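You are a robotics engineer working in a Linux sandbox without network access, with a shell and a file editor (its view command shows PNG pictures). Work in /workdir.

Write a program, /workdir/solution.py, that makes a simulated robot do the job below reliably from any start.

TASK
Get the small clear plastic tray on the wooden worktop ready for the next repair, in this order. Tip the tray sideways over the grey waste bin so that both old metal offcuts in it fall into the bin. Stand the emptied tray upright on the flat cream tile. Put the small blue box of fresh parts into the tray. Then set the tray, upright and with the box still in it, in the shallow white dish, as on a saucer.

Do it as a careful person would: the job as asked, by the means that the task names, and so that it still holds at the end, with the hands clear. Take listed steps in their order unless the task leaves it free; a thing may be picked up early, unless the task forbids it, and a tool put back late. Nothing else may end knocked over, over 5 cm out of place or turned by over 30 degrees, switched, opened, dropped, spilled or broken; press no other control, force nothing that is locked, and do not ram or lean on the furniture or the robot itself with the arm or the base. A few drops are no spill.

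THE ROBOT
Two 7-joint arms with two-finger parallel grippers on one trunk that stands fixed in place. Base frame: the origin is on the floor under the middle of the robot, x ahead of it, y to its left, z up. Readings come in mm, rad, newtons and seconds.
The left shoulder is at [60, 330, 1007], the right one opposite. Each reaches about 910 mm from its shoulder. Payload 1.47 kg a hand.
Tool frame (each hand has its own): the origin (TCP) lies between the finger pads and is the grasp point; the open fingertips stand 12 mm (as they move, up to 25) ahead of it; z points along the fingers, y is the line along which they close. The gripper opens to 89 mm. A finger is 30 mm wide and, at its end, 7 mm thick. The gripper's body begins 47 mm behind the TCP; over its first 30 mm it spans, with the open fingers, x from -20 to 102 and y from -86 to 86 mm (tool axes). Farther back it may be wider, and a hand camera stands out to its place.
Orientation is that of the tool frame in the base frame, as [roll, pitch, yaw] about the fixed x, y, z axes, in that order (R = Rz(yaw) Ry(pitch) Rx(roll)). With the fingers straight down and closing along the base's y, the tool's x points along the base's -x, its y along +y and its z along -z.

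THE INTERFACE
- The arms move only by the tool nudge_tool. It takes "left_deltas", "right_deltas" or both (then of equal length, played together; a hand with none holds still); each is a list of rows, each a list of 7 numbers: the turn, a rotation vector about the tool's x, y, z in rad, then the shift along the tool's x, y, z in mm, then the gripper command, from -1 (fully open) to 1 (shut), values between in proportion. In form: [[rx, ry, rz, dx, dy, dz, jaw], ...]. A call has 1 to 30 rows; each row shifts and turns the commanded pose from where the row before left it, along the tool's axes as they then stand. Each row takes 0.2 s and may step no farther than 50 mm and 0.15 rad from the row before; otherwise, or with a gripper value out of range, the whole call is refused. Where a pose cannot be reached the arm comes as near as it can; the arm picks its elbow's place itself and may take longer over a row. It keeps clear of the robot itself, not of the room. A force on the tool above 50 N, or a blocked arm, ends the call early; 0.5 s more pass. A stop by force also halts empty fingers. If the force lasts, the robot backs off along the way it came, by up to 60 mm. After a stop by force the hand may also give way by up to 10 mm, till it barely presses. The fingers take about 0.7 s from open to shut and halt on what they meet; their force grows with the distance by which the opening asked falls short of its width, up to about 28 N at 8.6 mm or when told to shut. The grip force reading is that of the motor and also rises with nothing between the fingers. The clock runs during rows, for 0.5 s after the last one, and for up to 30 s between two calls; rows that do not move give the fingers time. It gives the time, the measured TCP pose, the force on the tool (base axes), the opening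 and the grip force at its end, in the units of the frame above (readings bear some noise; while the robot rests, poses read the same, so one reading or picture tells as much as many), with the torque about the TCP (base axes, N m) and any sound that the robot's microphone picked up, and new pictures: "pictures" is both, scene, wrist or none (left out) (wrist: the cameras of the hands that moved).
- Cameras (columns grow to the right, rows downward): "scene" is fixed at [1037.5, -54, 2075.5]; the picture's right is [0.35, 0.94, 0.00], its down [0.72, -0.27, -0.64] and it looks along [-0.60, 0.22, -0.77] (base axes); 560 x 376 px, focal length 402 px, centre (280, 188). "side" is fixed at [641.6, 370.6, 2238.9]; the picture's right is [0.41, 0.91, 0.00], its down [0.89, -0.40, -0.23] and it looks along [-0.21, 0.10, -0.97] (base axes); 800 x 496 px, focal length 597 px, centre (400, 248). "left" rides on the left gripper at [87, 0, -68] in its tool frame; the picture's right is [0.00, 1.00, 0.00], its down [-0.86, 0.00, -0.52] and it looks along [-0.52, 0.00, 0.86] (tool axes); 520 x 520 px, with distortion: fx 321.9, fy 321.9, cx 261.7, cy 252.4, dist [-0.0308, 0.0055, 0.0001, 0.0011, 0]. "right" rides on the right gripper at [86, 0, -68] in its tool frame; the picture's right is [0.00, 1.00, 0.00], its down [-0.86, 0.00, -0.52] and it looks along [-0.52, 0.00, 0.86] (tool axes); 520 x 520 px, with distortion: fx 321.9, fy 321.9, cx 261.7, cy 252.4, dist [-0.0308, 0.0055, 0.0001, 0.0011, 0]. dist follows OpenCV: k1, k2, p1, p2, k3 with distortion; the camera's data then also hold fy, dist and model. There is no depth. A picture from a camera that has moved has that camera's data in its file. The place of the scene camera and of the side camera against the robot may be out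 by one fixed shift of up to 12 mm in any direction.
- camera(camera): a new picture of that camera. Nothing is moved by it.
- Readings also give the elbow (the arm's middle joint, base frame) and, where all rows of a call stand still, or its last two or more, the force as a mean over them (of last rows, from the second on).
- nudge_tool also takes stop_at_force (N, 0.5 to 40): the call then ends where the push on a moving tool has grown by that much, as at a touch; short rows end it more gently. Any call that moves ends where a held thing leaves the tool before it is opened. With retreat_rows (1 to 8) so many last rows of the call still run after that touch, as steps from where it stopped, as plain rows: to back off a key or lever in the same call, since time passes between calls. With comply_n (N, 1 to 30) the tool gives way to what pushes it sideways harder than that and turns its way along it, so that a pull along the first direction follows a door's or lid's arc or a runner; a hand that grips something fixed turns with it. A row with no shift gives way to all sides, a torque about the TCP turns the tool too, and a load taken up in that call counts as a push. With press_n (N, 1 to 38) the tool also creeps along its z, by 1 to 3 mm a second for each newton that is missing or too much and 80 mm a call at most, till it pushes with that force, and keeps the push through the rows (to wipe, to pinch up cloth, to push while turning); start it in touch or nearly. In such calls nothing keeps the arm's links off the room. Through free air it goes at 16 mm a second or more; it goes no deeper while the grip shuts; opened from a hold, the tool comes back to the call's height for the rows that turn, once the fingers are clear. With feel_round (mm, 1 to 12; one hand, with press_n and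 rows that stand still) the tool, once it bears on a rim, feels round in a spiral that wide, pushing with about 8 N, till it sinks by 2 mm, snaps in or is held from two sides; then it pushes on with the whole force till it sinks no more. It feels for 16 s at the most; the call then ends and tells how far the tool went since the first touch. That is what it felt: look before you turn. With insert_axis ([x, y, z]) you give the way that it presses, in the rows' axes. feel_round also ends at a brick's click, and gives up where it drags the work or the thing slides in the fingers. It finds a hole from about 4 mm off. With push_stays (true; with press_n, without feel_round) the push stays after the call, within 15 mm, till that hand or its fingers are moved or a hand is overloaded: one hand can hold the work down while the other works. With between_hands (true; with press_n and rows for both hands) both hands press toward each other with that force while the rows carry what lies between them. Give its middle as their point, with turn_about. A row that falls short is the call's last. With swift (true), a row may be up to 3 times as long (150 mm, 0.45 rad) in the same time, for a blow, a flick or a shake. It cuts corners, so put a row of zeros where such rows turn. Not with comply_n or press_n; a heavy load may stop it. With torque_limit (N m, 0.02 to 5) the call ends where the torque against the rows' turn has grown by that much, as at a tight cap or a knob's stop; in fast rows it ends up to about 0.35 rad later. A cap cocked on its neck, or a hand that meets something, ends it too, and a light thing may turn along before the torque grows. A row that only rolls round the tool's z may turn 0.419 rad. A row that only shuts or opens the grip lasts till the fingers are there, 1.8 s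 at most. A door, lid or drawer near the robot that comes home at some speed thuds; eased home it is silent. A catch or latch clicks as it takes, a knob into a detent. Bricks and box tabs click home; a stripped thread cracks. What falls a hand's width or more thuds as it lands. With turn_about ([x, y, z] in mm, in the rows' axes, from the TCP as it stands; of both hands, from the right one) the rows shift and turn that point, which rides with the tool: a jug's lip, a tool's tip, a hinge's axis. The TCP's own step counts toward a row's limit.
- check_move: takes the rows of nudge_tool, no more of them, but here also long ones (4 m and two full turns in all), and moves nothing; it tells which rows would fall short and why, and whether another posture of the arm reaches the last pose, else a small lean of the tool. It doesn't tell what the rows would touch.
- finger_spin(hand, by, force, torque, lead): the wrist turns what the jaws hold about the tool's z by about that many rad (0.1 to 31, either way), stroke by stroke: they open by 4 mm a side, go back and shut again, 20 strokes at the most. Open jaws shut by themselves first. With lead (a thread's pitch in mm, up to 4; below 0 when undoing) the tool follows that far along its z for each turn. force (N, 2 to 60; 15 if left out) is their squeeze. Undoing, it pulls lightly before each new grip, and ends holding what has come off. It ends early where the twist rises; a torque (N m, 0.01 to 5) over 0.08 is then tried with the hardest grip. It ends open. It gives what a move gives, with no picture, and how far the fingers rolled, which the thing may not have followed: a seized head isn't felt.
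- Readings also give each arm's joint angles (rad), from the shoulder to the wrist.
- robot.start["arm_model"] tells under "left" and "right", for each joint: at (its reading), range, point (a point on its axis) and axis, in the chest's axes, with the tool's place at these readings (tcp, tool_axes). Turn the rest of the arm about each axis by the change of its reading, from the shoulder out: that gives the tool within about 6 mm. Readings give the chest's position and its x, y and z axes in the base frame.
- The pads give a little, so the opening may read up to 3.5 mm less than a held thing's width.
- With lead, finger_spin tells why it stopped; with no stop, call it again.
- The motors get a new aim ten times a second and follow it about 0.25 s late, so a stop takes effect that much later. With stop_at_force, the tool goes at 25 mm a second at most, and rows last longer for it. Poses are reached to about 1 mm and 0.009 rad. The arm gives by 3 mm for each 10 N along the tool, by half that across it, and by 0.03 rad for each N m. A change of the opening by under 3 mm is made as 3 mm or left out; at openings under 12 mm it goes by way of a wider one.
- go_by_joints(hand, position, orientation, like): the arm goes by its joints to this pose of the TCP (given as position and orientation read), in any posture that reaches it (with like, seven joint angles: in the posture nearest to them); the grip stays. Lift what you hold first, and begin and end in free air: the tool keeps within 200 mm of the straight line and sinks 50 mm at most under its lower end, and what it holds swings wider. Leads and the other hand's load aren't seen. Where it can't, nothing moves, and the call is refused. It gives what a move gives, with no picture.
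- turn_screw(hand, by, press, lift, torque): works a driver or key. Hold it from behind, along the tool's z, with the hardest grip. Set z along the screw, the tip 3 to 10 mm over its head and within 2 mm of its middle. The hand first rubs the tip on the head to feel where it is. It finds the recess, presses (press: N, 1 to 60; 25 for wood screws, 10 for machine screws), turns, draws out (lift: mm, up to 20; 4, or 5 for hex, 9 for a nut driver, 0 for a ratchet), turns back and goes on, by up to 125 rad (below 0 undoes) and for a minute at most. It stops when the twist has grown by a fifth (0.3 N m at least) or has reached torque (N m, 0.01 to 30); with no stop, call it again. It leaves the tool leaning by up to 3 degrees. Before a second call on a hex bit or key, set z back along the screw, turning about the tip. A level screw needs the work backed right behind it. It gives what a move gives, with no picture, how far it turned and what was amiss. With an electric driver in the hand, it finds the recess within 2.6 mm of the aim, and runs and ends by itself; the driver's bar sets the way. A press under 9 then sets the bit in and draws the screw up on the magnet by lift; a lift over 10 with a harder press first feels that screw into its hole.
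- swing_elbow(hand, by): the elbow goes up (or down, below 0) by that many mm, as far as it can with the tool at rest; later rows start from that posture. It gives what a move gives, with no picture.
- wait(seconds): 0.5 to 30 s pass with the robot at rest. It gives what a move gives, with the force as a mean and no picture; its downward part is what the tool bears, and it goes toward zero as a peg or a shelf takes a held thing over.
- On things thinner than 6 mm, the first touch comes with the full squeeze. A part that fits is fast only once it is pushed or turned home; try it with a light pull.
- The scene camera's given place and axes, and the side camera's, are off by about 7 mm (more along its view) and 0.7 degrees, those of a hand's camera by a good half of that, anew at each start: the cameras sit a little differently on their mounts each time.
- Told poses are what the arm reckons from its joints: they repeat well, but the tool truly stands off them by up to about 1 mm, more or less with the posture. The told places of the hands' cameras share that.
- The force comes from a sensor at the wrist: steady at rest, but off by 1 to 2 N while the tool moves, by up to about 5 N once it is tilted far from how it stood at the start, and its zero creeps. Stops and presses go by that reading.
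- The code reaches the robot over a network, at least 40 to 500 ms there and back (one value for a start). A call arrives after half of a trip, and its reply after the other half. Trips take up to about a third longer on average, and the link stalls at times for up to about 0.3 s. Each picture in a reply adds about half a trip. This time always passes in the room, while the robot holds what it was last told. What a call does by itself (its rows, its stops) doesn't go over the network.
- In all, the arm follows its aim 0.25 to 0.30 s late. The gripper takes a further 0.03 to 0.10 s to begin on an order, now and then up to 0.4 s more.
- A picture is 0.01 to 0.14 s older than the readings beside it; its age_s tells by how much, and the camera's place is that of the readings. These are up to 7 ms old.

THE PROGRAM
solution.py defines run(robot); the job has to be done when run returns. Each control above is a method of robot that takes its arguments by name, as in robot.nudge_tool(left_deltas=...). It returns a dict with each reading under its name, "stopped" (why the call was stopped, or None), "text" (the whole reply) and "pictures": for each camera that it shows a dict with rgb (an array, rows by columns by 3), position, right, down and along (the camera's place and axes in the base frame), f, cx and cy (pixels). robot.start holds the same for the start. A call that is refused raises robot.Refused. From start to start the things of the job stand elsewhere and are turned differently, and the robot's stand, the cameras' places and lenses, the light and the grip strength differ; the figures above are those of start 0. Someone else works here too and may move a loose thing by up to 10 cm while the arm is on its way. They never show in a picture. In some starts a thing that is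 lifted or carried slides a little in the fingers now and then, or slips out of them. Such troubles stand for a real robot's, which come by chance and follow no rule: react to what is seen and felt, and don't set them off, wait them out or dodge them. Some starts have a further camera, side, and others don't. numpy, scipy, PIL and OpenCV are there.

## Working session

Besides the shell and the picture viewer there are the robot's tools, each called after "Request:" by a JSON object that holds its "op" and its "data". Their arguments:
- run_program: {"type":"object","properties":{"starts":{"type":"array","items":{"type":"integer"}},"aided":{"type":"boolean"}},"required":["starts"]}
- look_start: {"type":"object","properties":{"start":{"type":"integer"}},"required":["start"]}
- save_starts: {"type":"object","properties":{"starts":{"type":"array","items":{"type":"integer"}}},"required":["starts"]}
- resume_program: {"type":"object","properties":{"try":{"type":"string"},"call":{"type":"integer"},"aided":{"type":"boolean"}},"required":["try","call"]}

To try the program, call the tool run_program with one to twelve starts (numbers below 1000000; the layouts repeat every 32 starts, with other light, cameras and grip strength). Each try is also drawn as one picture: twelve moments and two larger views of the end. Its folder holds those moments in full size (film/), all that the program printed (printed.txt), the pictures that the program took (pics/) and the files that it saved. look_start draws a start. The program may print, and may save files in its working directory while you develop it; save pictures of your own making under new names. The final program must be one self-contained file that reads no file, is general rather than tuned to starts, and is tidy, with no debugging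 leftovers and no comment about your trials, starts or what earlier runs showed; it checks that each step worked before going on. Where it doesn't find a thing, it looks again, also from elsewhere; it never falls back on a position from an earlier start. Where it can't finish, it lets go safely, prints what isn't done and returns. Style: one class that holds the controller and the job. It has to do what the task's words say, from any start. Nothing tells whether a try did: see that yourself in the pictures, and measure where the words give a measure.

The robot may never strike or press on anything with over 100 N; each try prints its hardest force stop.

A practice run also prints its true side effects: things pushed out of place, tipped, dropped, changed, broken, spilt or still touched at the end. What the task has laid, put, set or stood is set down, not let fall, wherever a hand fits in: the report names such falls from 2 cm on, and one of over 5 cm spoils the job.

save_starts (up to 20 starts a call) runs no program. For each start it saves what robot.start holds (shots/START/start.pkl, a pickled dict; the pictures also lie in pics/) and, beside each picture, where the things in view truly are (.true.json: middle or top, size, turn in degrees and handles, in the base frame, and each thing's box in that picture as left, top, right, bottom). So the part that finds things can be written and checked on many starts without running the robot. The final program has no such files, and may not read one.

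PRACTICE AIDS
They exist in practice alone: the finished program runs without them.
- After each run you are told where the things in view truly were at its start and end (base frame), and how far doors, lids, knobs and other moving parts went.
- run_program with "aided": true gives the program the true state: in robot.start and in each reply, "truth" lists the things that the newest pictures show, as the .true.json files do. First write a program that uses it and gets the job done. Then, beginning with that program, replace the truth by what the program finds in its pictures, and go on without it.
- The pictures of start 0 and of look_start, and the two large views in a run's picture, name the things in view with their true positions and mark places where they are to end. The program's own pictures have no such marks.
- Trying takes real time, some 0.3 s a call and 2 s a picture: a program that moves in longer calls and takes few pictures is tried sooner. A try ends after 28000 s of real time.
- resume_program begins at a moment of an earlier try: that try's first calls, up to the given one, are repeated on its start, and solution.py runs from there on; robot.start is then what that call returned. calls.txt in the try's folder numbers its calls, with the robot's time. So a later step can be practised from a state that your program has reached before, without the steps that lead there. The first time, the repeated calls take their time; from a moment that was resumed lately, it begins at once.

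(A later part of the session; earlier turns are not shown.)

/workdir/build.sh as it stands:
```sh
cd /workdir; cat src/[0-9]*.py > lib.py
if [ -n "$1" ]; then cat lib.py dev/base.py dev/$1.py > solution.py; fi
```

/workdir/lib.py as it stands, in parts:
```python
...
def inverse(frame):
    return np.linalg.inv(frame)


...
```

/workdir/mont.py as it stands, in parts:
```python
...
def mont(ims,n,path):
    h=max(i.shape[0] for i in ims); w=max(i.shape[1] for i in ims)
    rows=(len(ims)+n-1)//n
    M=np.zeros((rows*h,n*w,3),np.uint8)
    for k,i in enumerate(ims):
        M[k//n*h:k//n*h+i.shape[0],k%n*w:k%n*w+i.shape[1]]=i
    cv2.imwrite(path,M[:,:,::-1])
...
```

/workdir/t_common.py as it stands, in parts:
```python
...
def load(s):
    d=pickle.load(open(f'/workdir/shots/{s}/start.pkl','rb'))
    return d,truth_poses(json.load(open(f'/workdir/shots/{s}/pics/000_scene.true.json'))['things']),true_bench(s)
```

```bash
cd /workdir; cat dev/base.py t_common.py t_plan.py vis.py mont.py; cat dev/e1.py
```

```text
# ======== dev layer
import pickle, time
NAMES={'screw tray':'tray','waste bin':'bin','ceramic soldering tile':'tile','motors box':'box','parts dish':'dish'}
def truth_poses(things):
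    out={}
    for t in things:
        if t['name'] in NAMES and 'centre' in t:
            n=NAMES[t['name']]; h=270 if n=='bin' else SIZE[n][2]
            out[n]=upright((*t['centre'][:2],t['centre'][2]-h/2),np.radians(t['yaw']+(90 if n in('tray','box') else 0)))
    return out
def short(T): return f"{np.round(T[:3,3],1).tolist()} y{np.degrees(yaw_of(T)):.0f}"
class Dev(TrayJob):
    verbose=True
    def __init__(self,robot):
        super().__init__(robot); self.log=[('start',{},robot.start,None)]; self.note=None
    def call(self,control,**k):
        try: r=super().call(control,**k)
        except self.robot.Refused as e:
            print('REFUSED',control,e); raise
        self.log.append((control,k,r,self.note))
        h=k.get('hand') or ('left' if 'left_deltas' in k else 'right')
        snd=[l for l in r['text'].split('\n') if 'sound' in l.lower() or 'heard' in l.lower()]
        if self.verbose and control!='camera':
            n=len(k.get(h+'_deltas',[]))
            print(f"  [{len(self.log)-1}] {control[:5]} {h[0]} n{n} t{r.get('time_s')} p{r.get(h+'_position')} gap {r.get(h+'_finger_gap')} gf {r.get(h+'_gripper_force')} F{r.get(h+'_ft_force')}", r['stopped'] or '', *snd)
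        return r
    def save(self): pickle.dump(self.log,open('log.pkl','wb'))
    def truth(self,cam):
        r=self.call('camera',camera=cam); self.raw=r['truth']['things'] if isinstance(r['truth'],dict) else r['truth']
        return truth_poses(self.raw)
    def show(self,cam,names=('tray','box')):
        t=self.truth(cam)
        print('  see',cam,[(x['name'][-6:],x['centre'],x['yaw'],x['tilt']) for x in self.raw if 'centre' in x and (NAMES.get(x['name']) in names or 'offcut' in x['name'])])
        return t
    def true_survey(self):
        st=self.robot.start; views=[make_view(st['pictures'][c]) for c in st['pictures'] if c!='right']
        b=search_bench(views,self.random); b,_=fit_bench(views,b,40)
        a=0 if abs(yaw_of(b))<0.3 else -np.pi/4
        c=transform(upright((0,0,0),-a)@b,[[581,117,0]])[0][:2]-[581,117]; base=np.array([230,230] if a==0 else [182,233])
        c=base+50*np.round((c-base)/50)
        self.bench=upright((0,0,895),a)@pose((*c,0))
        self.things=truth_poses(st['truth']['things'] if isinstance(st['truth'],dict) else st['truth'])
        self.clutter=[solid(self.bench,(110,360,0),(240,490,25))]
import pickle,json,time,sys
from lib import *
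NAMES={'screw tray':'tray','waste bin':'bin','ceramic soldering tile':'tile','motors box':'box','parts dish':'dish'}
def truth_poses(things):
    out={}
    for t in things:
        if t['name'] in NAMES and 'centre' in t:
            n=NAMES[t['name']]; out[n]=upright((*t['centre'][:2],t['foot_top_z'][0]),np.radians(t['yaw']+(90 if n in('tray','box') else 0)))
    return out
def true_bench(s):
    b=pickle.load(open('/workdir/bench_est.pkl','rb'))[s%32,'side']; a=0 if s%32 in (0,4) else -np.pi/4
    c=transform(upright((0,0,0),-a)@b,[[581,117,0]])[0][:2]-[581,117]; base=np.array([230,230] if a==0 else [182,233])
    c=base+50*np.round((c-base)/50)
    return upright((0,0,895),a)@pose((*c,0))
def load(s):
    d=pickle.load(open(f'/workdir/shots/{s}/start.pkl','rb'))
    return d,truth_poses(json.load(open(f'/workdir/shots/{s}/pics/000_scene.true.json'))['things']),true_bench(s)
from t_common import *
class Fake: pass
def job(s):
    d,th,b=load(s); r=Fake(); r.start=d; j=TrayJob(r); j.bench=b; j.things=th; j.clutter=[solid(b,(110,380,0),(240,490,25))]
    return j
def desc(w):
    if not w.hand: return '       none        '
    r=w.reach; sk=np.degrees(wrap(yaw_of(r['open']),np.pi/2)); return f"{w.hand[0]} w{r['width']:2.0f} l{np.degrees(np.arcsin(r['grip'][2,0])):3.0f} s{sk:3.0f} c{w.cost:4.1f}"
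def do(j,w):
    n=w.step.name; f,c=spots_of(w.step,j.things)[w.costs.argmin()]; d=inverse(j.bench)@f; e=inverse(j.bench)@j.things[n]; j.things=after(j.things,n,f)
    return desc(w)+('' if w.step.host else f' by {(d-e)[:2,3].round()} {np.degrees(wrap(yaw_of(d)-yaw_of(e))):.0f}')
def solve(j,st):
    w=j.plan_step(st,j.things); out=''
    if w.cost>HARD:
        v=j.plan_shift(st.name,lambda th:j.plan_step(st,th).cost)
        if v.cost+1<w.cost: out=f'[{w.cost:.0f} shift '+do(j,v)+'] '; w=j.plan_step(st,j.things)
        else: out='[noshift]'
    return out+(do(j,w) if w.hand else 'NONE')
if __name__=='__main__':
  for s in [int(a) for a in sys.argv[1:]] or range(31):
    j=job(s); t=time.time(); line=f'{s:2d} '
    dc=j.dish_costs(j.things); line+=f'dc {dc.min():4.1f} '
    if dc.min()>EASY:
        v=j.plan_shift('dish',lambda th:j.dish_costs(th).min())
        if v.cost+1<dc.min(): line+='[dish '+do(j,v)+'] '; dc=j.dish_costs(j.things)
        else: line+='[no dish shift] '
    line+='pour '+solve(j,tile_step(dc+2*np.abs(np.sin(TILE_YAWS)),pour=True))
    line+=' | box '+solve(j,box_step([j.plan_step(dish_step(),{**j.things,'box':j.things['tray']@pose((x,0,4))}).cost for x in BOX_OFFSETS]))
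    line+=' | dish '+solve(j,dish_step())
    print(line,f'{time.time()-t:.0f}s',flush=True)
import numpy as np,cv2
def proj(p,P):
    v=np.asarray(P,float)-p['position']; z=v@p['along']; x=v@p['right']/z; y=v@p['down']/z
    if 'dist' in p:
        k1,k2,p1,p2,k3=p['dist']; r=x*x+y*y; g=1+r*(k1+r*(k2+r*k3))
        x,y=x*g+2*p1*x*y+p2*(r+2*x*x),y*g+p1*(r+2*y*y)+2*p2*x*y
    return np.stack([p['cx']+p['f']*x,p['cy']+p.get('fy',p['f'])*y],-1)
def plane(p,o,a,b,ra,rb,k=2,grid=20,gain=1.0):
    A,B=np.meshgrid(np.arange(ra[0],ra[1],1/k),np.arange(rb[0],rb[1],1/k))
    uv=proj(p,np.array(o)+A[...,None]*np.array(a)+B[...,None]*np.array(b)).astype(np.float32)
    im=cv2.remap(p['rgb'],uv[...,0],uv[...,1],cv2.INTER_CUBIC)
    im=(255*(im/255.)**(1/gain)).astype(np.uint8)
    if grid:
        ov=im.copy()
        for x in range(int(np.ceil(ra[0]/grid)*grid),int(ra[1]),grid):
            cv2.line(ov,(int((x-ra[0])*k),0),(int((x-ra[0])*k),im.shape[0]),(255,0,0) if x==0 else (0,255,255),1)
        for y in range(int(np.ceil(rb[0]/grid)*grid),int(rb[1]),grid):
            cv2.line(ov,(0,int((y-rb[0])*k)),(im.shape[1],int((y-rb[0])*k)),(255,0,0) if y==0 else (0,255,255),1)
        im=cv2.addWeighted(im,.6,ov,.4,0)
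        for x in range(int(np.ceil(ra[0]/grid/2)*grid*2),int(ra[1]),grid*2): cv2.putText(im,str(x),(int((x-ra[0])*k),10),0,.35,(255,255,0),1)
        for y in range(int(np.ceil(rb[0]/grid/2)*grid*2),int(rb[1]),grid*2): cv2.putText(im,str(y),(0,int((y-rb[0])*k)),0,.35,(255,255,0),1)
    return im
import pickle,os,numpy as np,cv2,sys
def mont(ims,n,path):
    h=max(i.shape[0] for i in ims); w=max(i.shape[1] for i in ims)
    rows=(len(ims)+n-1)//n
    M=np.zeros((rows*h,n*w,3),np.uint8)
    for k,i in enumerate(ims):
        M[k//n*h:k//n*h+i.shape[0],k%n*w:k%n*w+i.shape[1]]=i
    cv2.imwrite(path,M[:,:,::-1])
if __name__=='__main__':
  for cam in ['scene','side','left']:
    ims=[]
    for s in range(12):
        d=pickle.load(open(f'shots/{s}/start.pkl','rb'))
        i=d['pictures'][cam]['rgb'].copy()
        cv2.putText(i,str(s),(5,25),0,1,(255,0,0),2)
        ims.append(i)
    mont(ims,3 if cam!='left' else 4,f'view/m_{cam}.png')
def run(robot):
    j=Dev(robot)
    try: go(j)
    finally: j.save()
def go(j):
    j.true_survey(); R=j.random; th=j.things; h='right'; a=j.arms[h]
    tile=[(th['tile']@upright((0,0,12),y),abs(np.sin(y))) for y in np.arange(12)*np.pi/6]
    r=plan_reach(a,j.world(h),'tray',th['tray'],14,R); w=j.world(h,['tray'])
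    p=plan_lift(a,w,cheapest(r,100,'kind',4),'tray'); p=plan_pour(a,w,p,th['bin'],R,10)
    p=plan_set_down(a,w,cheapest(p,40,'origin',1),'tray',tile,R,2)
    r=choose(r,p['origin'][0]); print('lean',np.degrees(np.arcsin(r['grip'][2,0])),r['width'],r['joints'].round(2))
    j.set_gap(h,r['gap'])
    print(j.go_to_posture(h,r['joints']), j.joints(h))
    j.show(h)
    j.move(h,[r['path'][1]]); print('err',difference(j.tool(h),r['path'][1]))
    j.call('wait',seconds=1); print('err',difference(j.tool(h),r['path'][1]))
    j.set_gap(h,r['gap']); print('err',difference(j.tool(h),r['path'][1]))
    j.settle(h,r['path'][1]); print('err',difference(j.tool(h),r['path'][1]))
    j.show(h)
    j.move(h,[r['path'][0]],5,stop_at_force=6); print('err',difference(j.tool(h),r['path'][0]))
    j.set_gap(h,0); j.show(h)
    j.move(h,[shifted(j.tool(h),72*UP)],20); j.show(h)
    p=plan_pour(a,w,j.standing(h,r['grip'],r['width']),th['bin'],R,300); p=choose(p,0)
    j.move(h,p['path'][1:3]); j.show(h)
    s,t=difference(p['level'],p['full'])
    for k in (0.4,0.6,0.7,0.8,0.85,0.9,0.95,1):
        T=shifted(turned(p['level'],k*t),k*s); j.move(h,[T]); print('tilt',np.degrees(lean_of(T@inverse(r['grip'])))); j.show(h)
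    j.move(h,[p['half'],p['level']]); j.show(h)
    p=choose(plan_set_down(a,w,j.standing(h,r['grip'],r['width']),'tray',tile,R,40),0) 
    j.move(h,p['path'][1:3]); j.show(h)
    j.move(h,p['path'][3:4]); j.show(h)
    j.move(h,[shifted(p['end'],5*UP)],8); j.move(h,[shifted(p['end'],-3*UP)],1,stop_at_force=3); j.show(h)
    j.set_gap(h,r['gap']); j.move(h,[p['path'][3],p['path'][2]]); j.show(h)
    print(j.log[-2][2]['text'])
```

View /workdir/start0/pics/000_side.png

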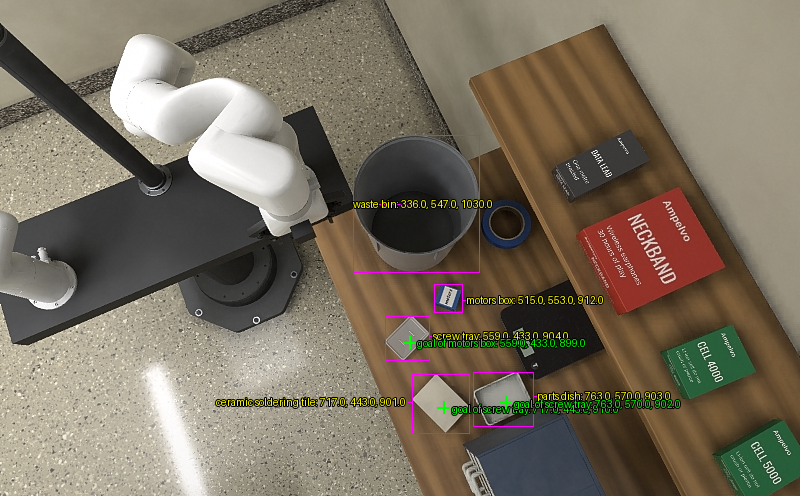

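```bash
cd /workdir; cat > t_m.py <<'E'
import pickle,sys,cv2
from mont import mont
log=pickle.load(open(sys.argv[1]+'/log.pkl','rb'))
ims=[]
for i,e in enumerate(log):
    if i==0: continue
    for c,p in e[2].get('pictures',{}).items():
        im=p['rgb'].copy(); cv2.putText(im,f'{i} {e[3] if len(e)>3 and e[3] else ""}',(5,25),0,0.8,(255,0,0),2); ims.append(cv2.resize(im,(400,400)) if im.shape[0]==520 else cv2.resize(im,(400,int(400*im.shape[0]/im.shape[1]))))
a=int(sys.argv[2]) if len(sys.argv)>2 else 0; b=int(sys.argv[3]) if len(sys.argv)>3 else a+20
print(len(ims)); mont(ims[a:b],5,'view/m.png')
E
python t_m.py runs/007_start3
```

```text
18
```

View /workdir/view/m.png

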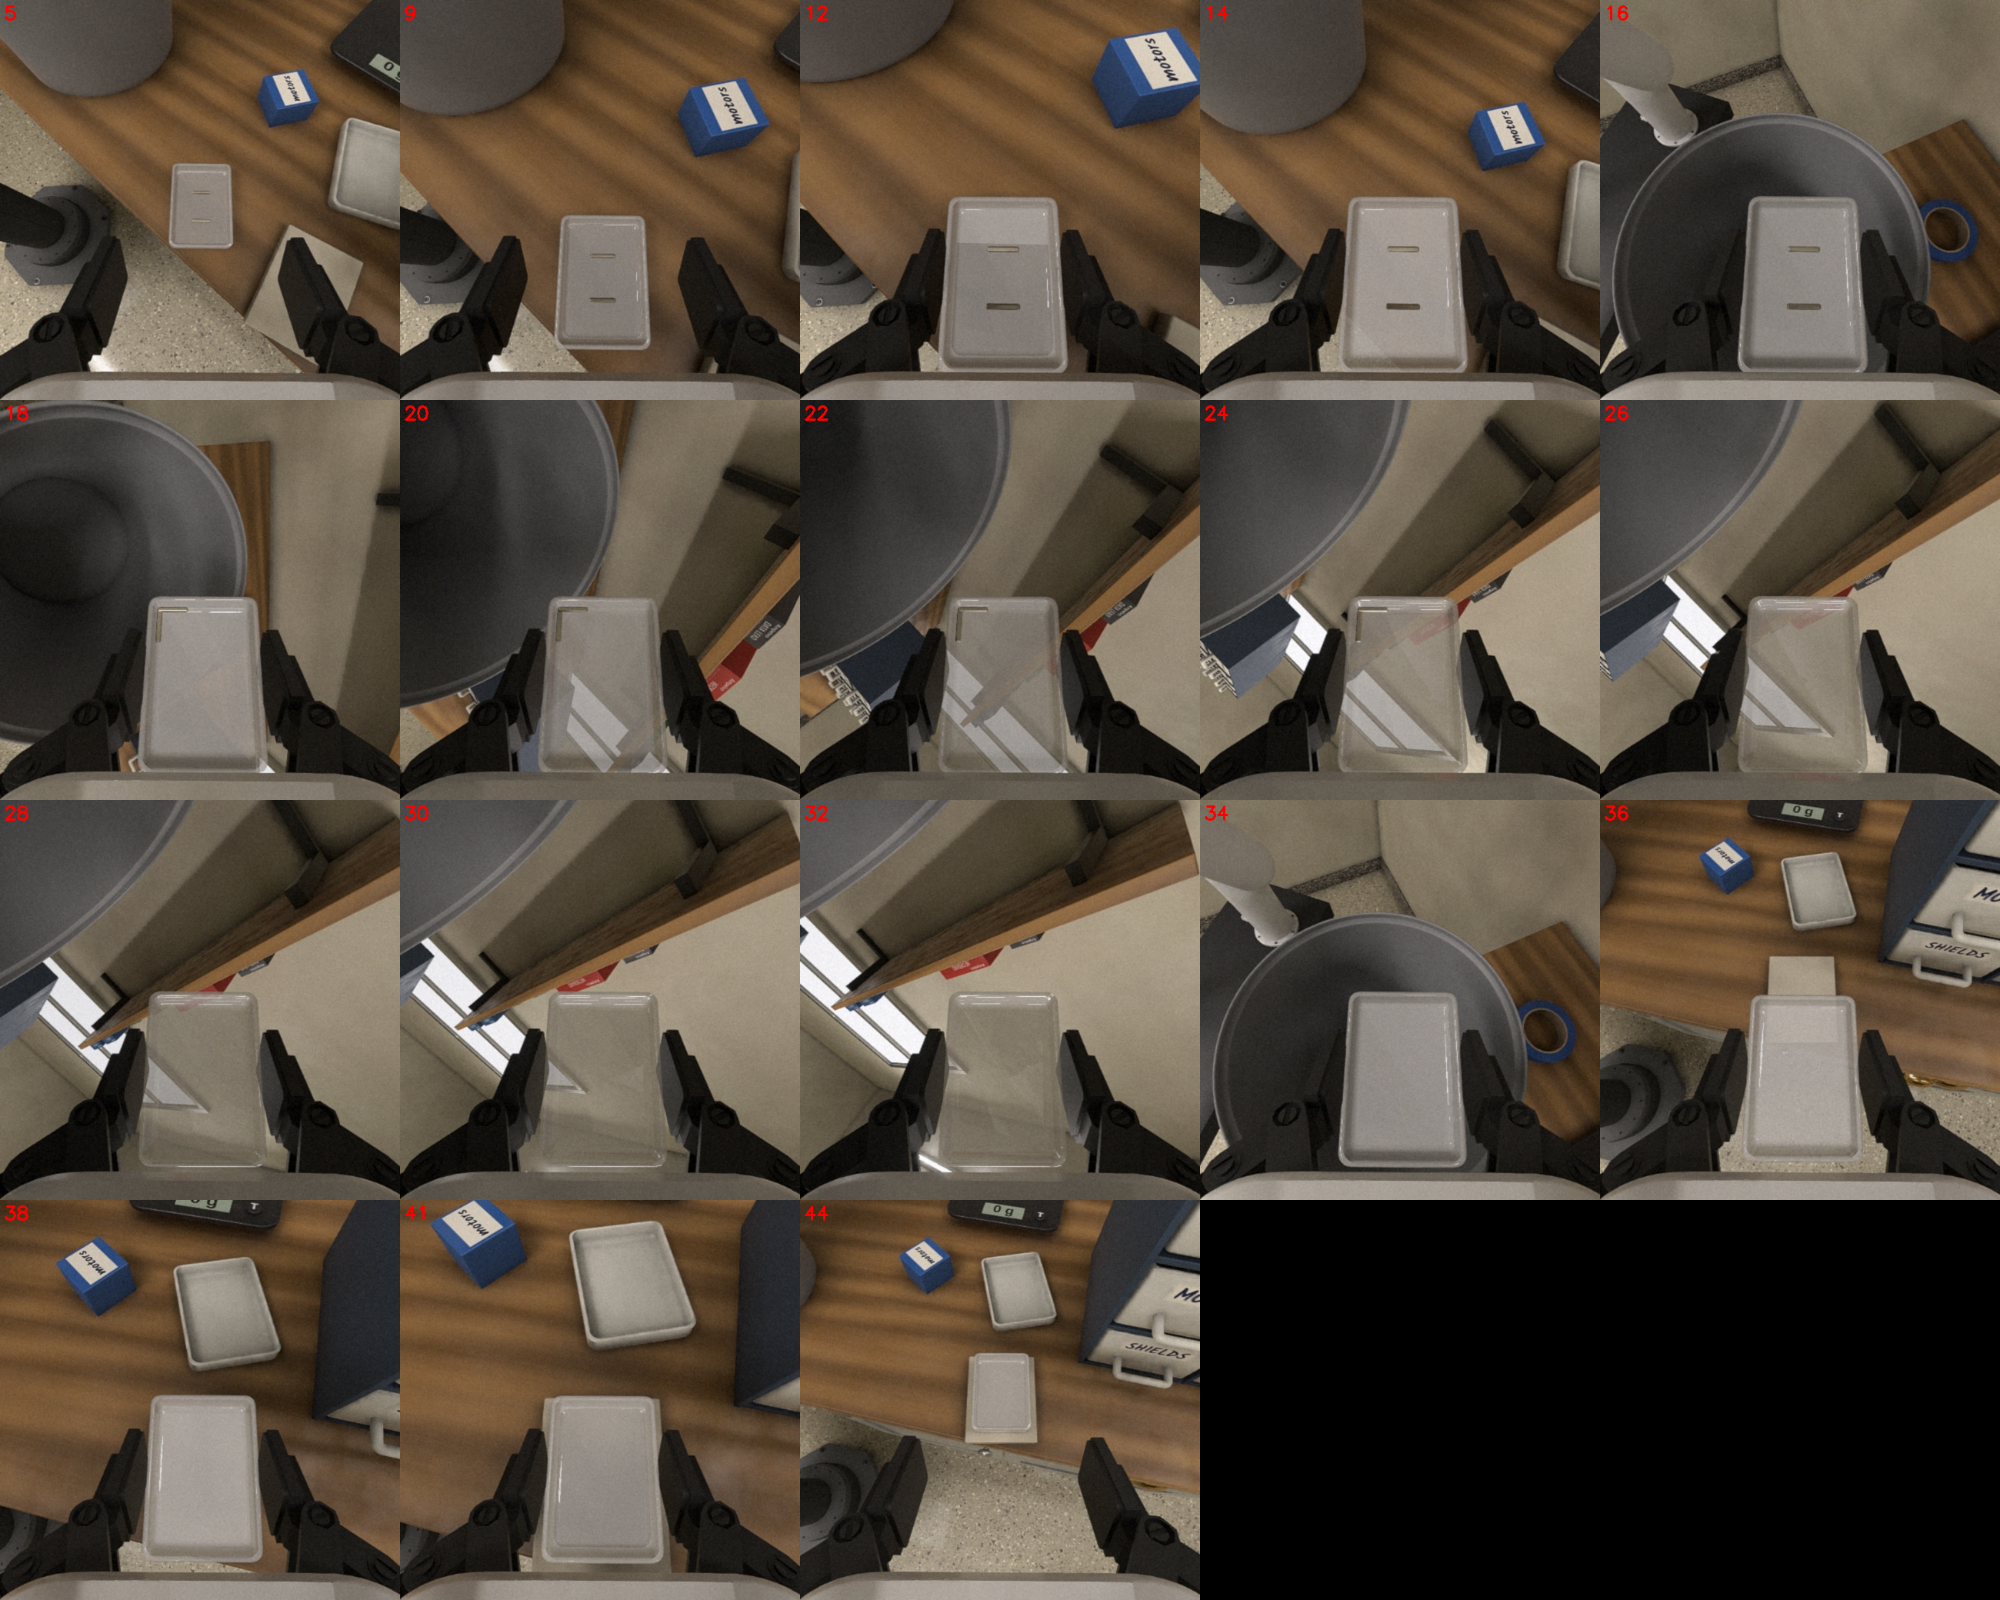

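```bash
cd /workdir; sh build.sh; cat > t_dbg.py <<'E'
from t_common import *
import collections
R=collections.defaultdict(list)
for s in range(31):
    d,th,b=load(s)
    for n,f in th.items(): R[n].append((inverse(b)@f)[:2,3])
for n,v in R.items(): print(n,np.min(v,0).round(),np.max(v,0).round(),np.mean(v,0).round())
log=pickle.load(open('runs/007_start3/log.pkl','rb'))
for i in (11,12,26,25,40,41):
    print(i,log[i][0],log[i][2]['text'][:900],'\n')
print(json.dumps(log[12][2]['truth'])[:2500])
E
python t_dbg.py; ls runs/007_start3; tail -20 runs/007_start3/printed.txt
```

```text
tray [282.  31.] [509. 268.] [367. 120.]
bin [82. 90.] [189. 257.] [122. 171.]
tile [325.  33.] [554. 204.] [481.  78.]
box [176.  59.] [525. 360.] [351. 239.]
dish [338. 171.] [537. 314.] [485. 239.]
11 nudge_tool time_s: 16.2
left_position: [433.5, 329.2, 1229.4]
left_orientation: [3.14, 0.0, 3.14]
left_ft_force: [0.0, -0.2, -0.2]
left_mean force: [0.07, -0.1, -0.23]
left_ft_torque: [0.02, 0.0, 0.0]
left_finger_gap: 88.8
left_gripper_force: 0.0
left_joint angles: [-1.442, -0.506, 0.916, 1.464, 0.429, 1.967, 2.724]
left_elbow: [87.1, 212.1, 1278.9]
right_position: [630.8, -163.6, 923.6]
right_orientation: [-3.136, -0.873, 1.492]
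right_ft_force: [0.3, -0.8, 0.4]
right_mean force: [0.15, -0.87, 0.34]
right_ft_torque: [0.03, 0.03, 0.02]
right_finger_gap: 60.1
right_gripper_force: 27.6
right_joint angles: [-0.138, 0.436, 0.178, 1.785, 0.946, 1.072, -2.016]
right_elbow: [230.2, -344.2, 1250.9]
right joints allow a turn about the tool's z of: [5.061, -1.047]
chest position: [0.0, -0.1, 1007.0]
chest axes: [[1.0, 0.0, 0.0], [0.0, 1.0, 0.0], [0.0, 0.0, 1.0]] 

12 camera taken 

26 camera taken 

25 nudge_tool time_s: 33.1
left_position: [433.5, 329.2, 1229.4]
left_orientation: [3.141, 0.0, 3.14]
left_ft_force: [0.0, -0.1, 0.0]
left_ft_torque: [0.01, 0.01, 0.0]
left_finger_gap: 88.8
left_gripper_force: 0.1
left_joint angles: [-1.442, -0.504, 0.916, 1.464, 0.429, 1.967, 2.724]
left_elbow: [87.1, 212.1, 1278.9]
right_position: [481.0, 90.6, 1280.6]
right_orientation: [1.958, 0.752, 2.148]
right_ft_force: [-0.3, -0.2, -0.6]
right_ft_torque: [0.04, -0.06, -0.01]
right_finger_gap: 60.1
right_gripper_force: 27.6
right_joint angles: [0.281, -0.216, 0.541, 1.895, -1.127, 0.499, -1.019]
right_elbow: [34.0, -309.1, 1303.0]
right joints allow a turn about the tool's z of: [5.585, -2.094]
chest position: [0.0, -0.1, 1007.0]
chest axes: [[1.0, 0.0, 0.0], [0.0, 1.0, 0.0], [0.0, 0.0, 1.0]]
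heard: thud 

40 nudge_tool time_s: 53.7
left_position: [433.4, 329.2, 1229.4]
left_orientation: [3.14, 0.0, 3.14]
left_ft_force: [0.1, -0.2, -0.5]
left_ft_torque: [0.04, 0.02, 0.01]
left_finger_gap: 88.8
left_gripper_force: 0.1
left_joint angles: [-1.442, -0.504, 0.916, 1.464, 0.429, 1.967, 2.726]
left_elbow: [87.1, 212.1, 1278.9]
right_position: [720.0, -249.9, 942.0]
right_orientation: [3.14, -0.871, 0.996]
right_ft_force: [0.2, -0.6, 1.0]
right_ft_torque: [0.01, 0.03, 0.04]
right_finger_gap: 60.1
right_gripper_force: 27.7
right_joint angles: [-0.157, 0.461, 0.124, 1.724, 1.079, 0.787, -1.791]
right_elbow: [235.8, -350.9, 1245.8]
right joints allow a turn about the tool's z of: [4.887, -1.222]
chest position: [0.0, -0.1, 1007.0]
chest axes: [[1.0, 0.0, 0.0], [0.0, 1.0, 0.0], [0.0, 0.0, 1.0]]
stopped in row 5 (right hand): the force on the tool changed by as much as was asked; the commanded pose now lies on the r 

41 camera taken 

[{"name": "screw tray", "centre": [631.0, -161.0, 904.0], "size": [60.0, 85.0, 18.0], "yaw": 176.0, "tilt": 0, "foot_top_z": [895.0, 913.0]}, {"name": "waste bin", "centre": [508.0, 85.0, 1030.0], "size": [240.0, 240.0, 270.0], "yaw": -53.0, "tilt": 0, "foot_top_z": [895.0, 1165.0]}, {"name": "metal offcut", "centre": [630.0, -176.0, 901.0], "size": [18.0, 3.0, 3.0], "yaw": 175.0, "tilt": 0, "foot_top_z": [899.0, 902.0]}, {"name": "metal offcut", "centre": [632.0, -146.0, 901.0], "size": [18.0, 3.0, 3.0], "yaw": 175.0, "tilt": 0, "foot_top_z": [899.0, 902.0]}, {"name": "ceramic soldering tile", "centre": [721.0, -248.0, 901.0], "size": [100.0, 76.0, 12.0], "yaw": -123.0, "tilt": 0, "foot_top_z": [895.0, 907.0]}, {"name": "motors box", "centre": [735.0, -42.0, 912.0], "size": [46.0, 48.0, 34.0], "yaw": 100.0, "tilt": 0, "foot_top_z": [895.0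, 929.0]}, {"name": "screw tray", "top": [631.0, -161.0, 899.0], "size": [54.0, 79.0], "yaw": 176.0}, {"name": "parts dish", "centre": [818.0, -134.0, 903.0], "size": [110.0, 80.0, 16.0], "yaw": 68.0, "tilt": 0, "foot_top_z": [895.0, 911.0]}, {"name": "grey cupboard drawer", "centre": [687.0, 57.0, 780.0], "handles": [[523.0, -107.0, 797.0]], "moves": "slides", "axis": [-0.71, -0.71, 0.0], "now": 0.0, "shut_open": [0.0, 475.0]}, {"name": "kitchen scale tare button", "centre": [916.0, -47.0, 914.0], "handles": [[916.0, -47.0, 916.0]], "moves": "slides", "axis": [0.0, 0.0, -1.0], "now": -0.0, "shut_open": [0.0, 2.0]}, {"name": "shields drawer", "centre": [928.0, -246.0, 922.0], "handles": [[856.0, -318.0, 922.0]], "moves": "slides", "axis": [-0.71, -0.71, 0.0], "now": 0.0, "shut_open": [0.0, 130.0]}, {"name": "motors drawer", "centre": [928.0, -246.0, 997.0], "handles": [[856.0, -318.0, 997.0]], "moves": "slides", "axis": [-0.71, -0.71, 0.0], "now": 0.0, "shut_open": [0.0, 130.0]}, {"name": "cameras drawer", "centre": [928.0, -246.0, 1072.0], "handles": [[856.0, -318.0, 1072.0]], "moves": "slides", "axis": [-0.71, -0.71, 0.0], "now": 0.0, "shut_open": [0.0, 130.0]}, {"name": "kitchen scale", "centre": [938.0, 52.0, 904.0], "size": [170.0, 220.0, 18.0], "yaw": -45.0, "tilt": 0, "foot_top_z": [895.0, 913.0]}, {"name": "masking tape", "centre": [754.0, 236.0, 907.0], "size": [112.0, 112.0, 25.0], "yaw": 45.0, "tilt": 0, "foot_top_z": [895.0, 920.0]}, {"name": "cable box", "centre": [831.0, 244.0, 1337.0], "size": [60.0, 140.0, 30.0], "yaw": -42.0, "tilt": 0, "foot_top_z": [1322.0, 1352.0]}]
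calls.txt
film
film.png
log.pkl
pics
printed.txt
solution.py
time_s: 57.3
left_position: [433.5, 329.0, 1229.4]
left_orientation: [3.141, 0.0, 3.14]
left_ft_force: [0.3, -0.1, -0.2]
left_ft_torque: [0.02, 0.04, 0.0]
left_finger_gap: 88.8
left_gripper_force: 0.0
left_joint angles: [-1.442, -0.504, 0.916, 1.464, 0.429, 1.967, 2.726]
left_elbow: [87.1, 212.1, 1278.9]
right_position: [673.7, -321.6, 1047.9]
right_orientation: [3.14, -0.871, 0.996]
right_ft_force: [0.1, -0.6, -0.1]
right_ft_torque: [0.08, -0.01, 0.03]
right_finger_gap: 79.9
right_gripper_force: 0.1
right_joint angles: [-0.267, 0.23, 0.047, 1.754, 0.967, 1.042, -1.689]
right_elbow: [174.0, -358.8, 1280.0]
right joints allow a turn about the tool's z of: [4.712, -1.396]
chest position: [0.0, -0.1, 1007.0]
chest axes: [[1.0, -0.0001, 0.0], [0.0001, 1.0, 0.0], [0.0, 0.0, 1.0]]
```

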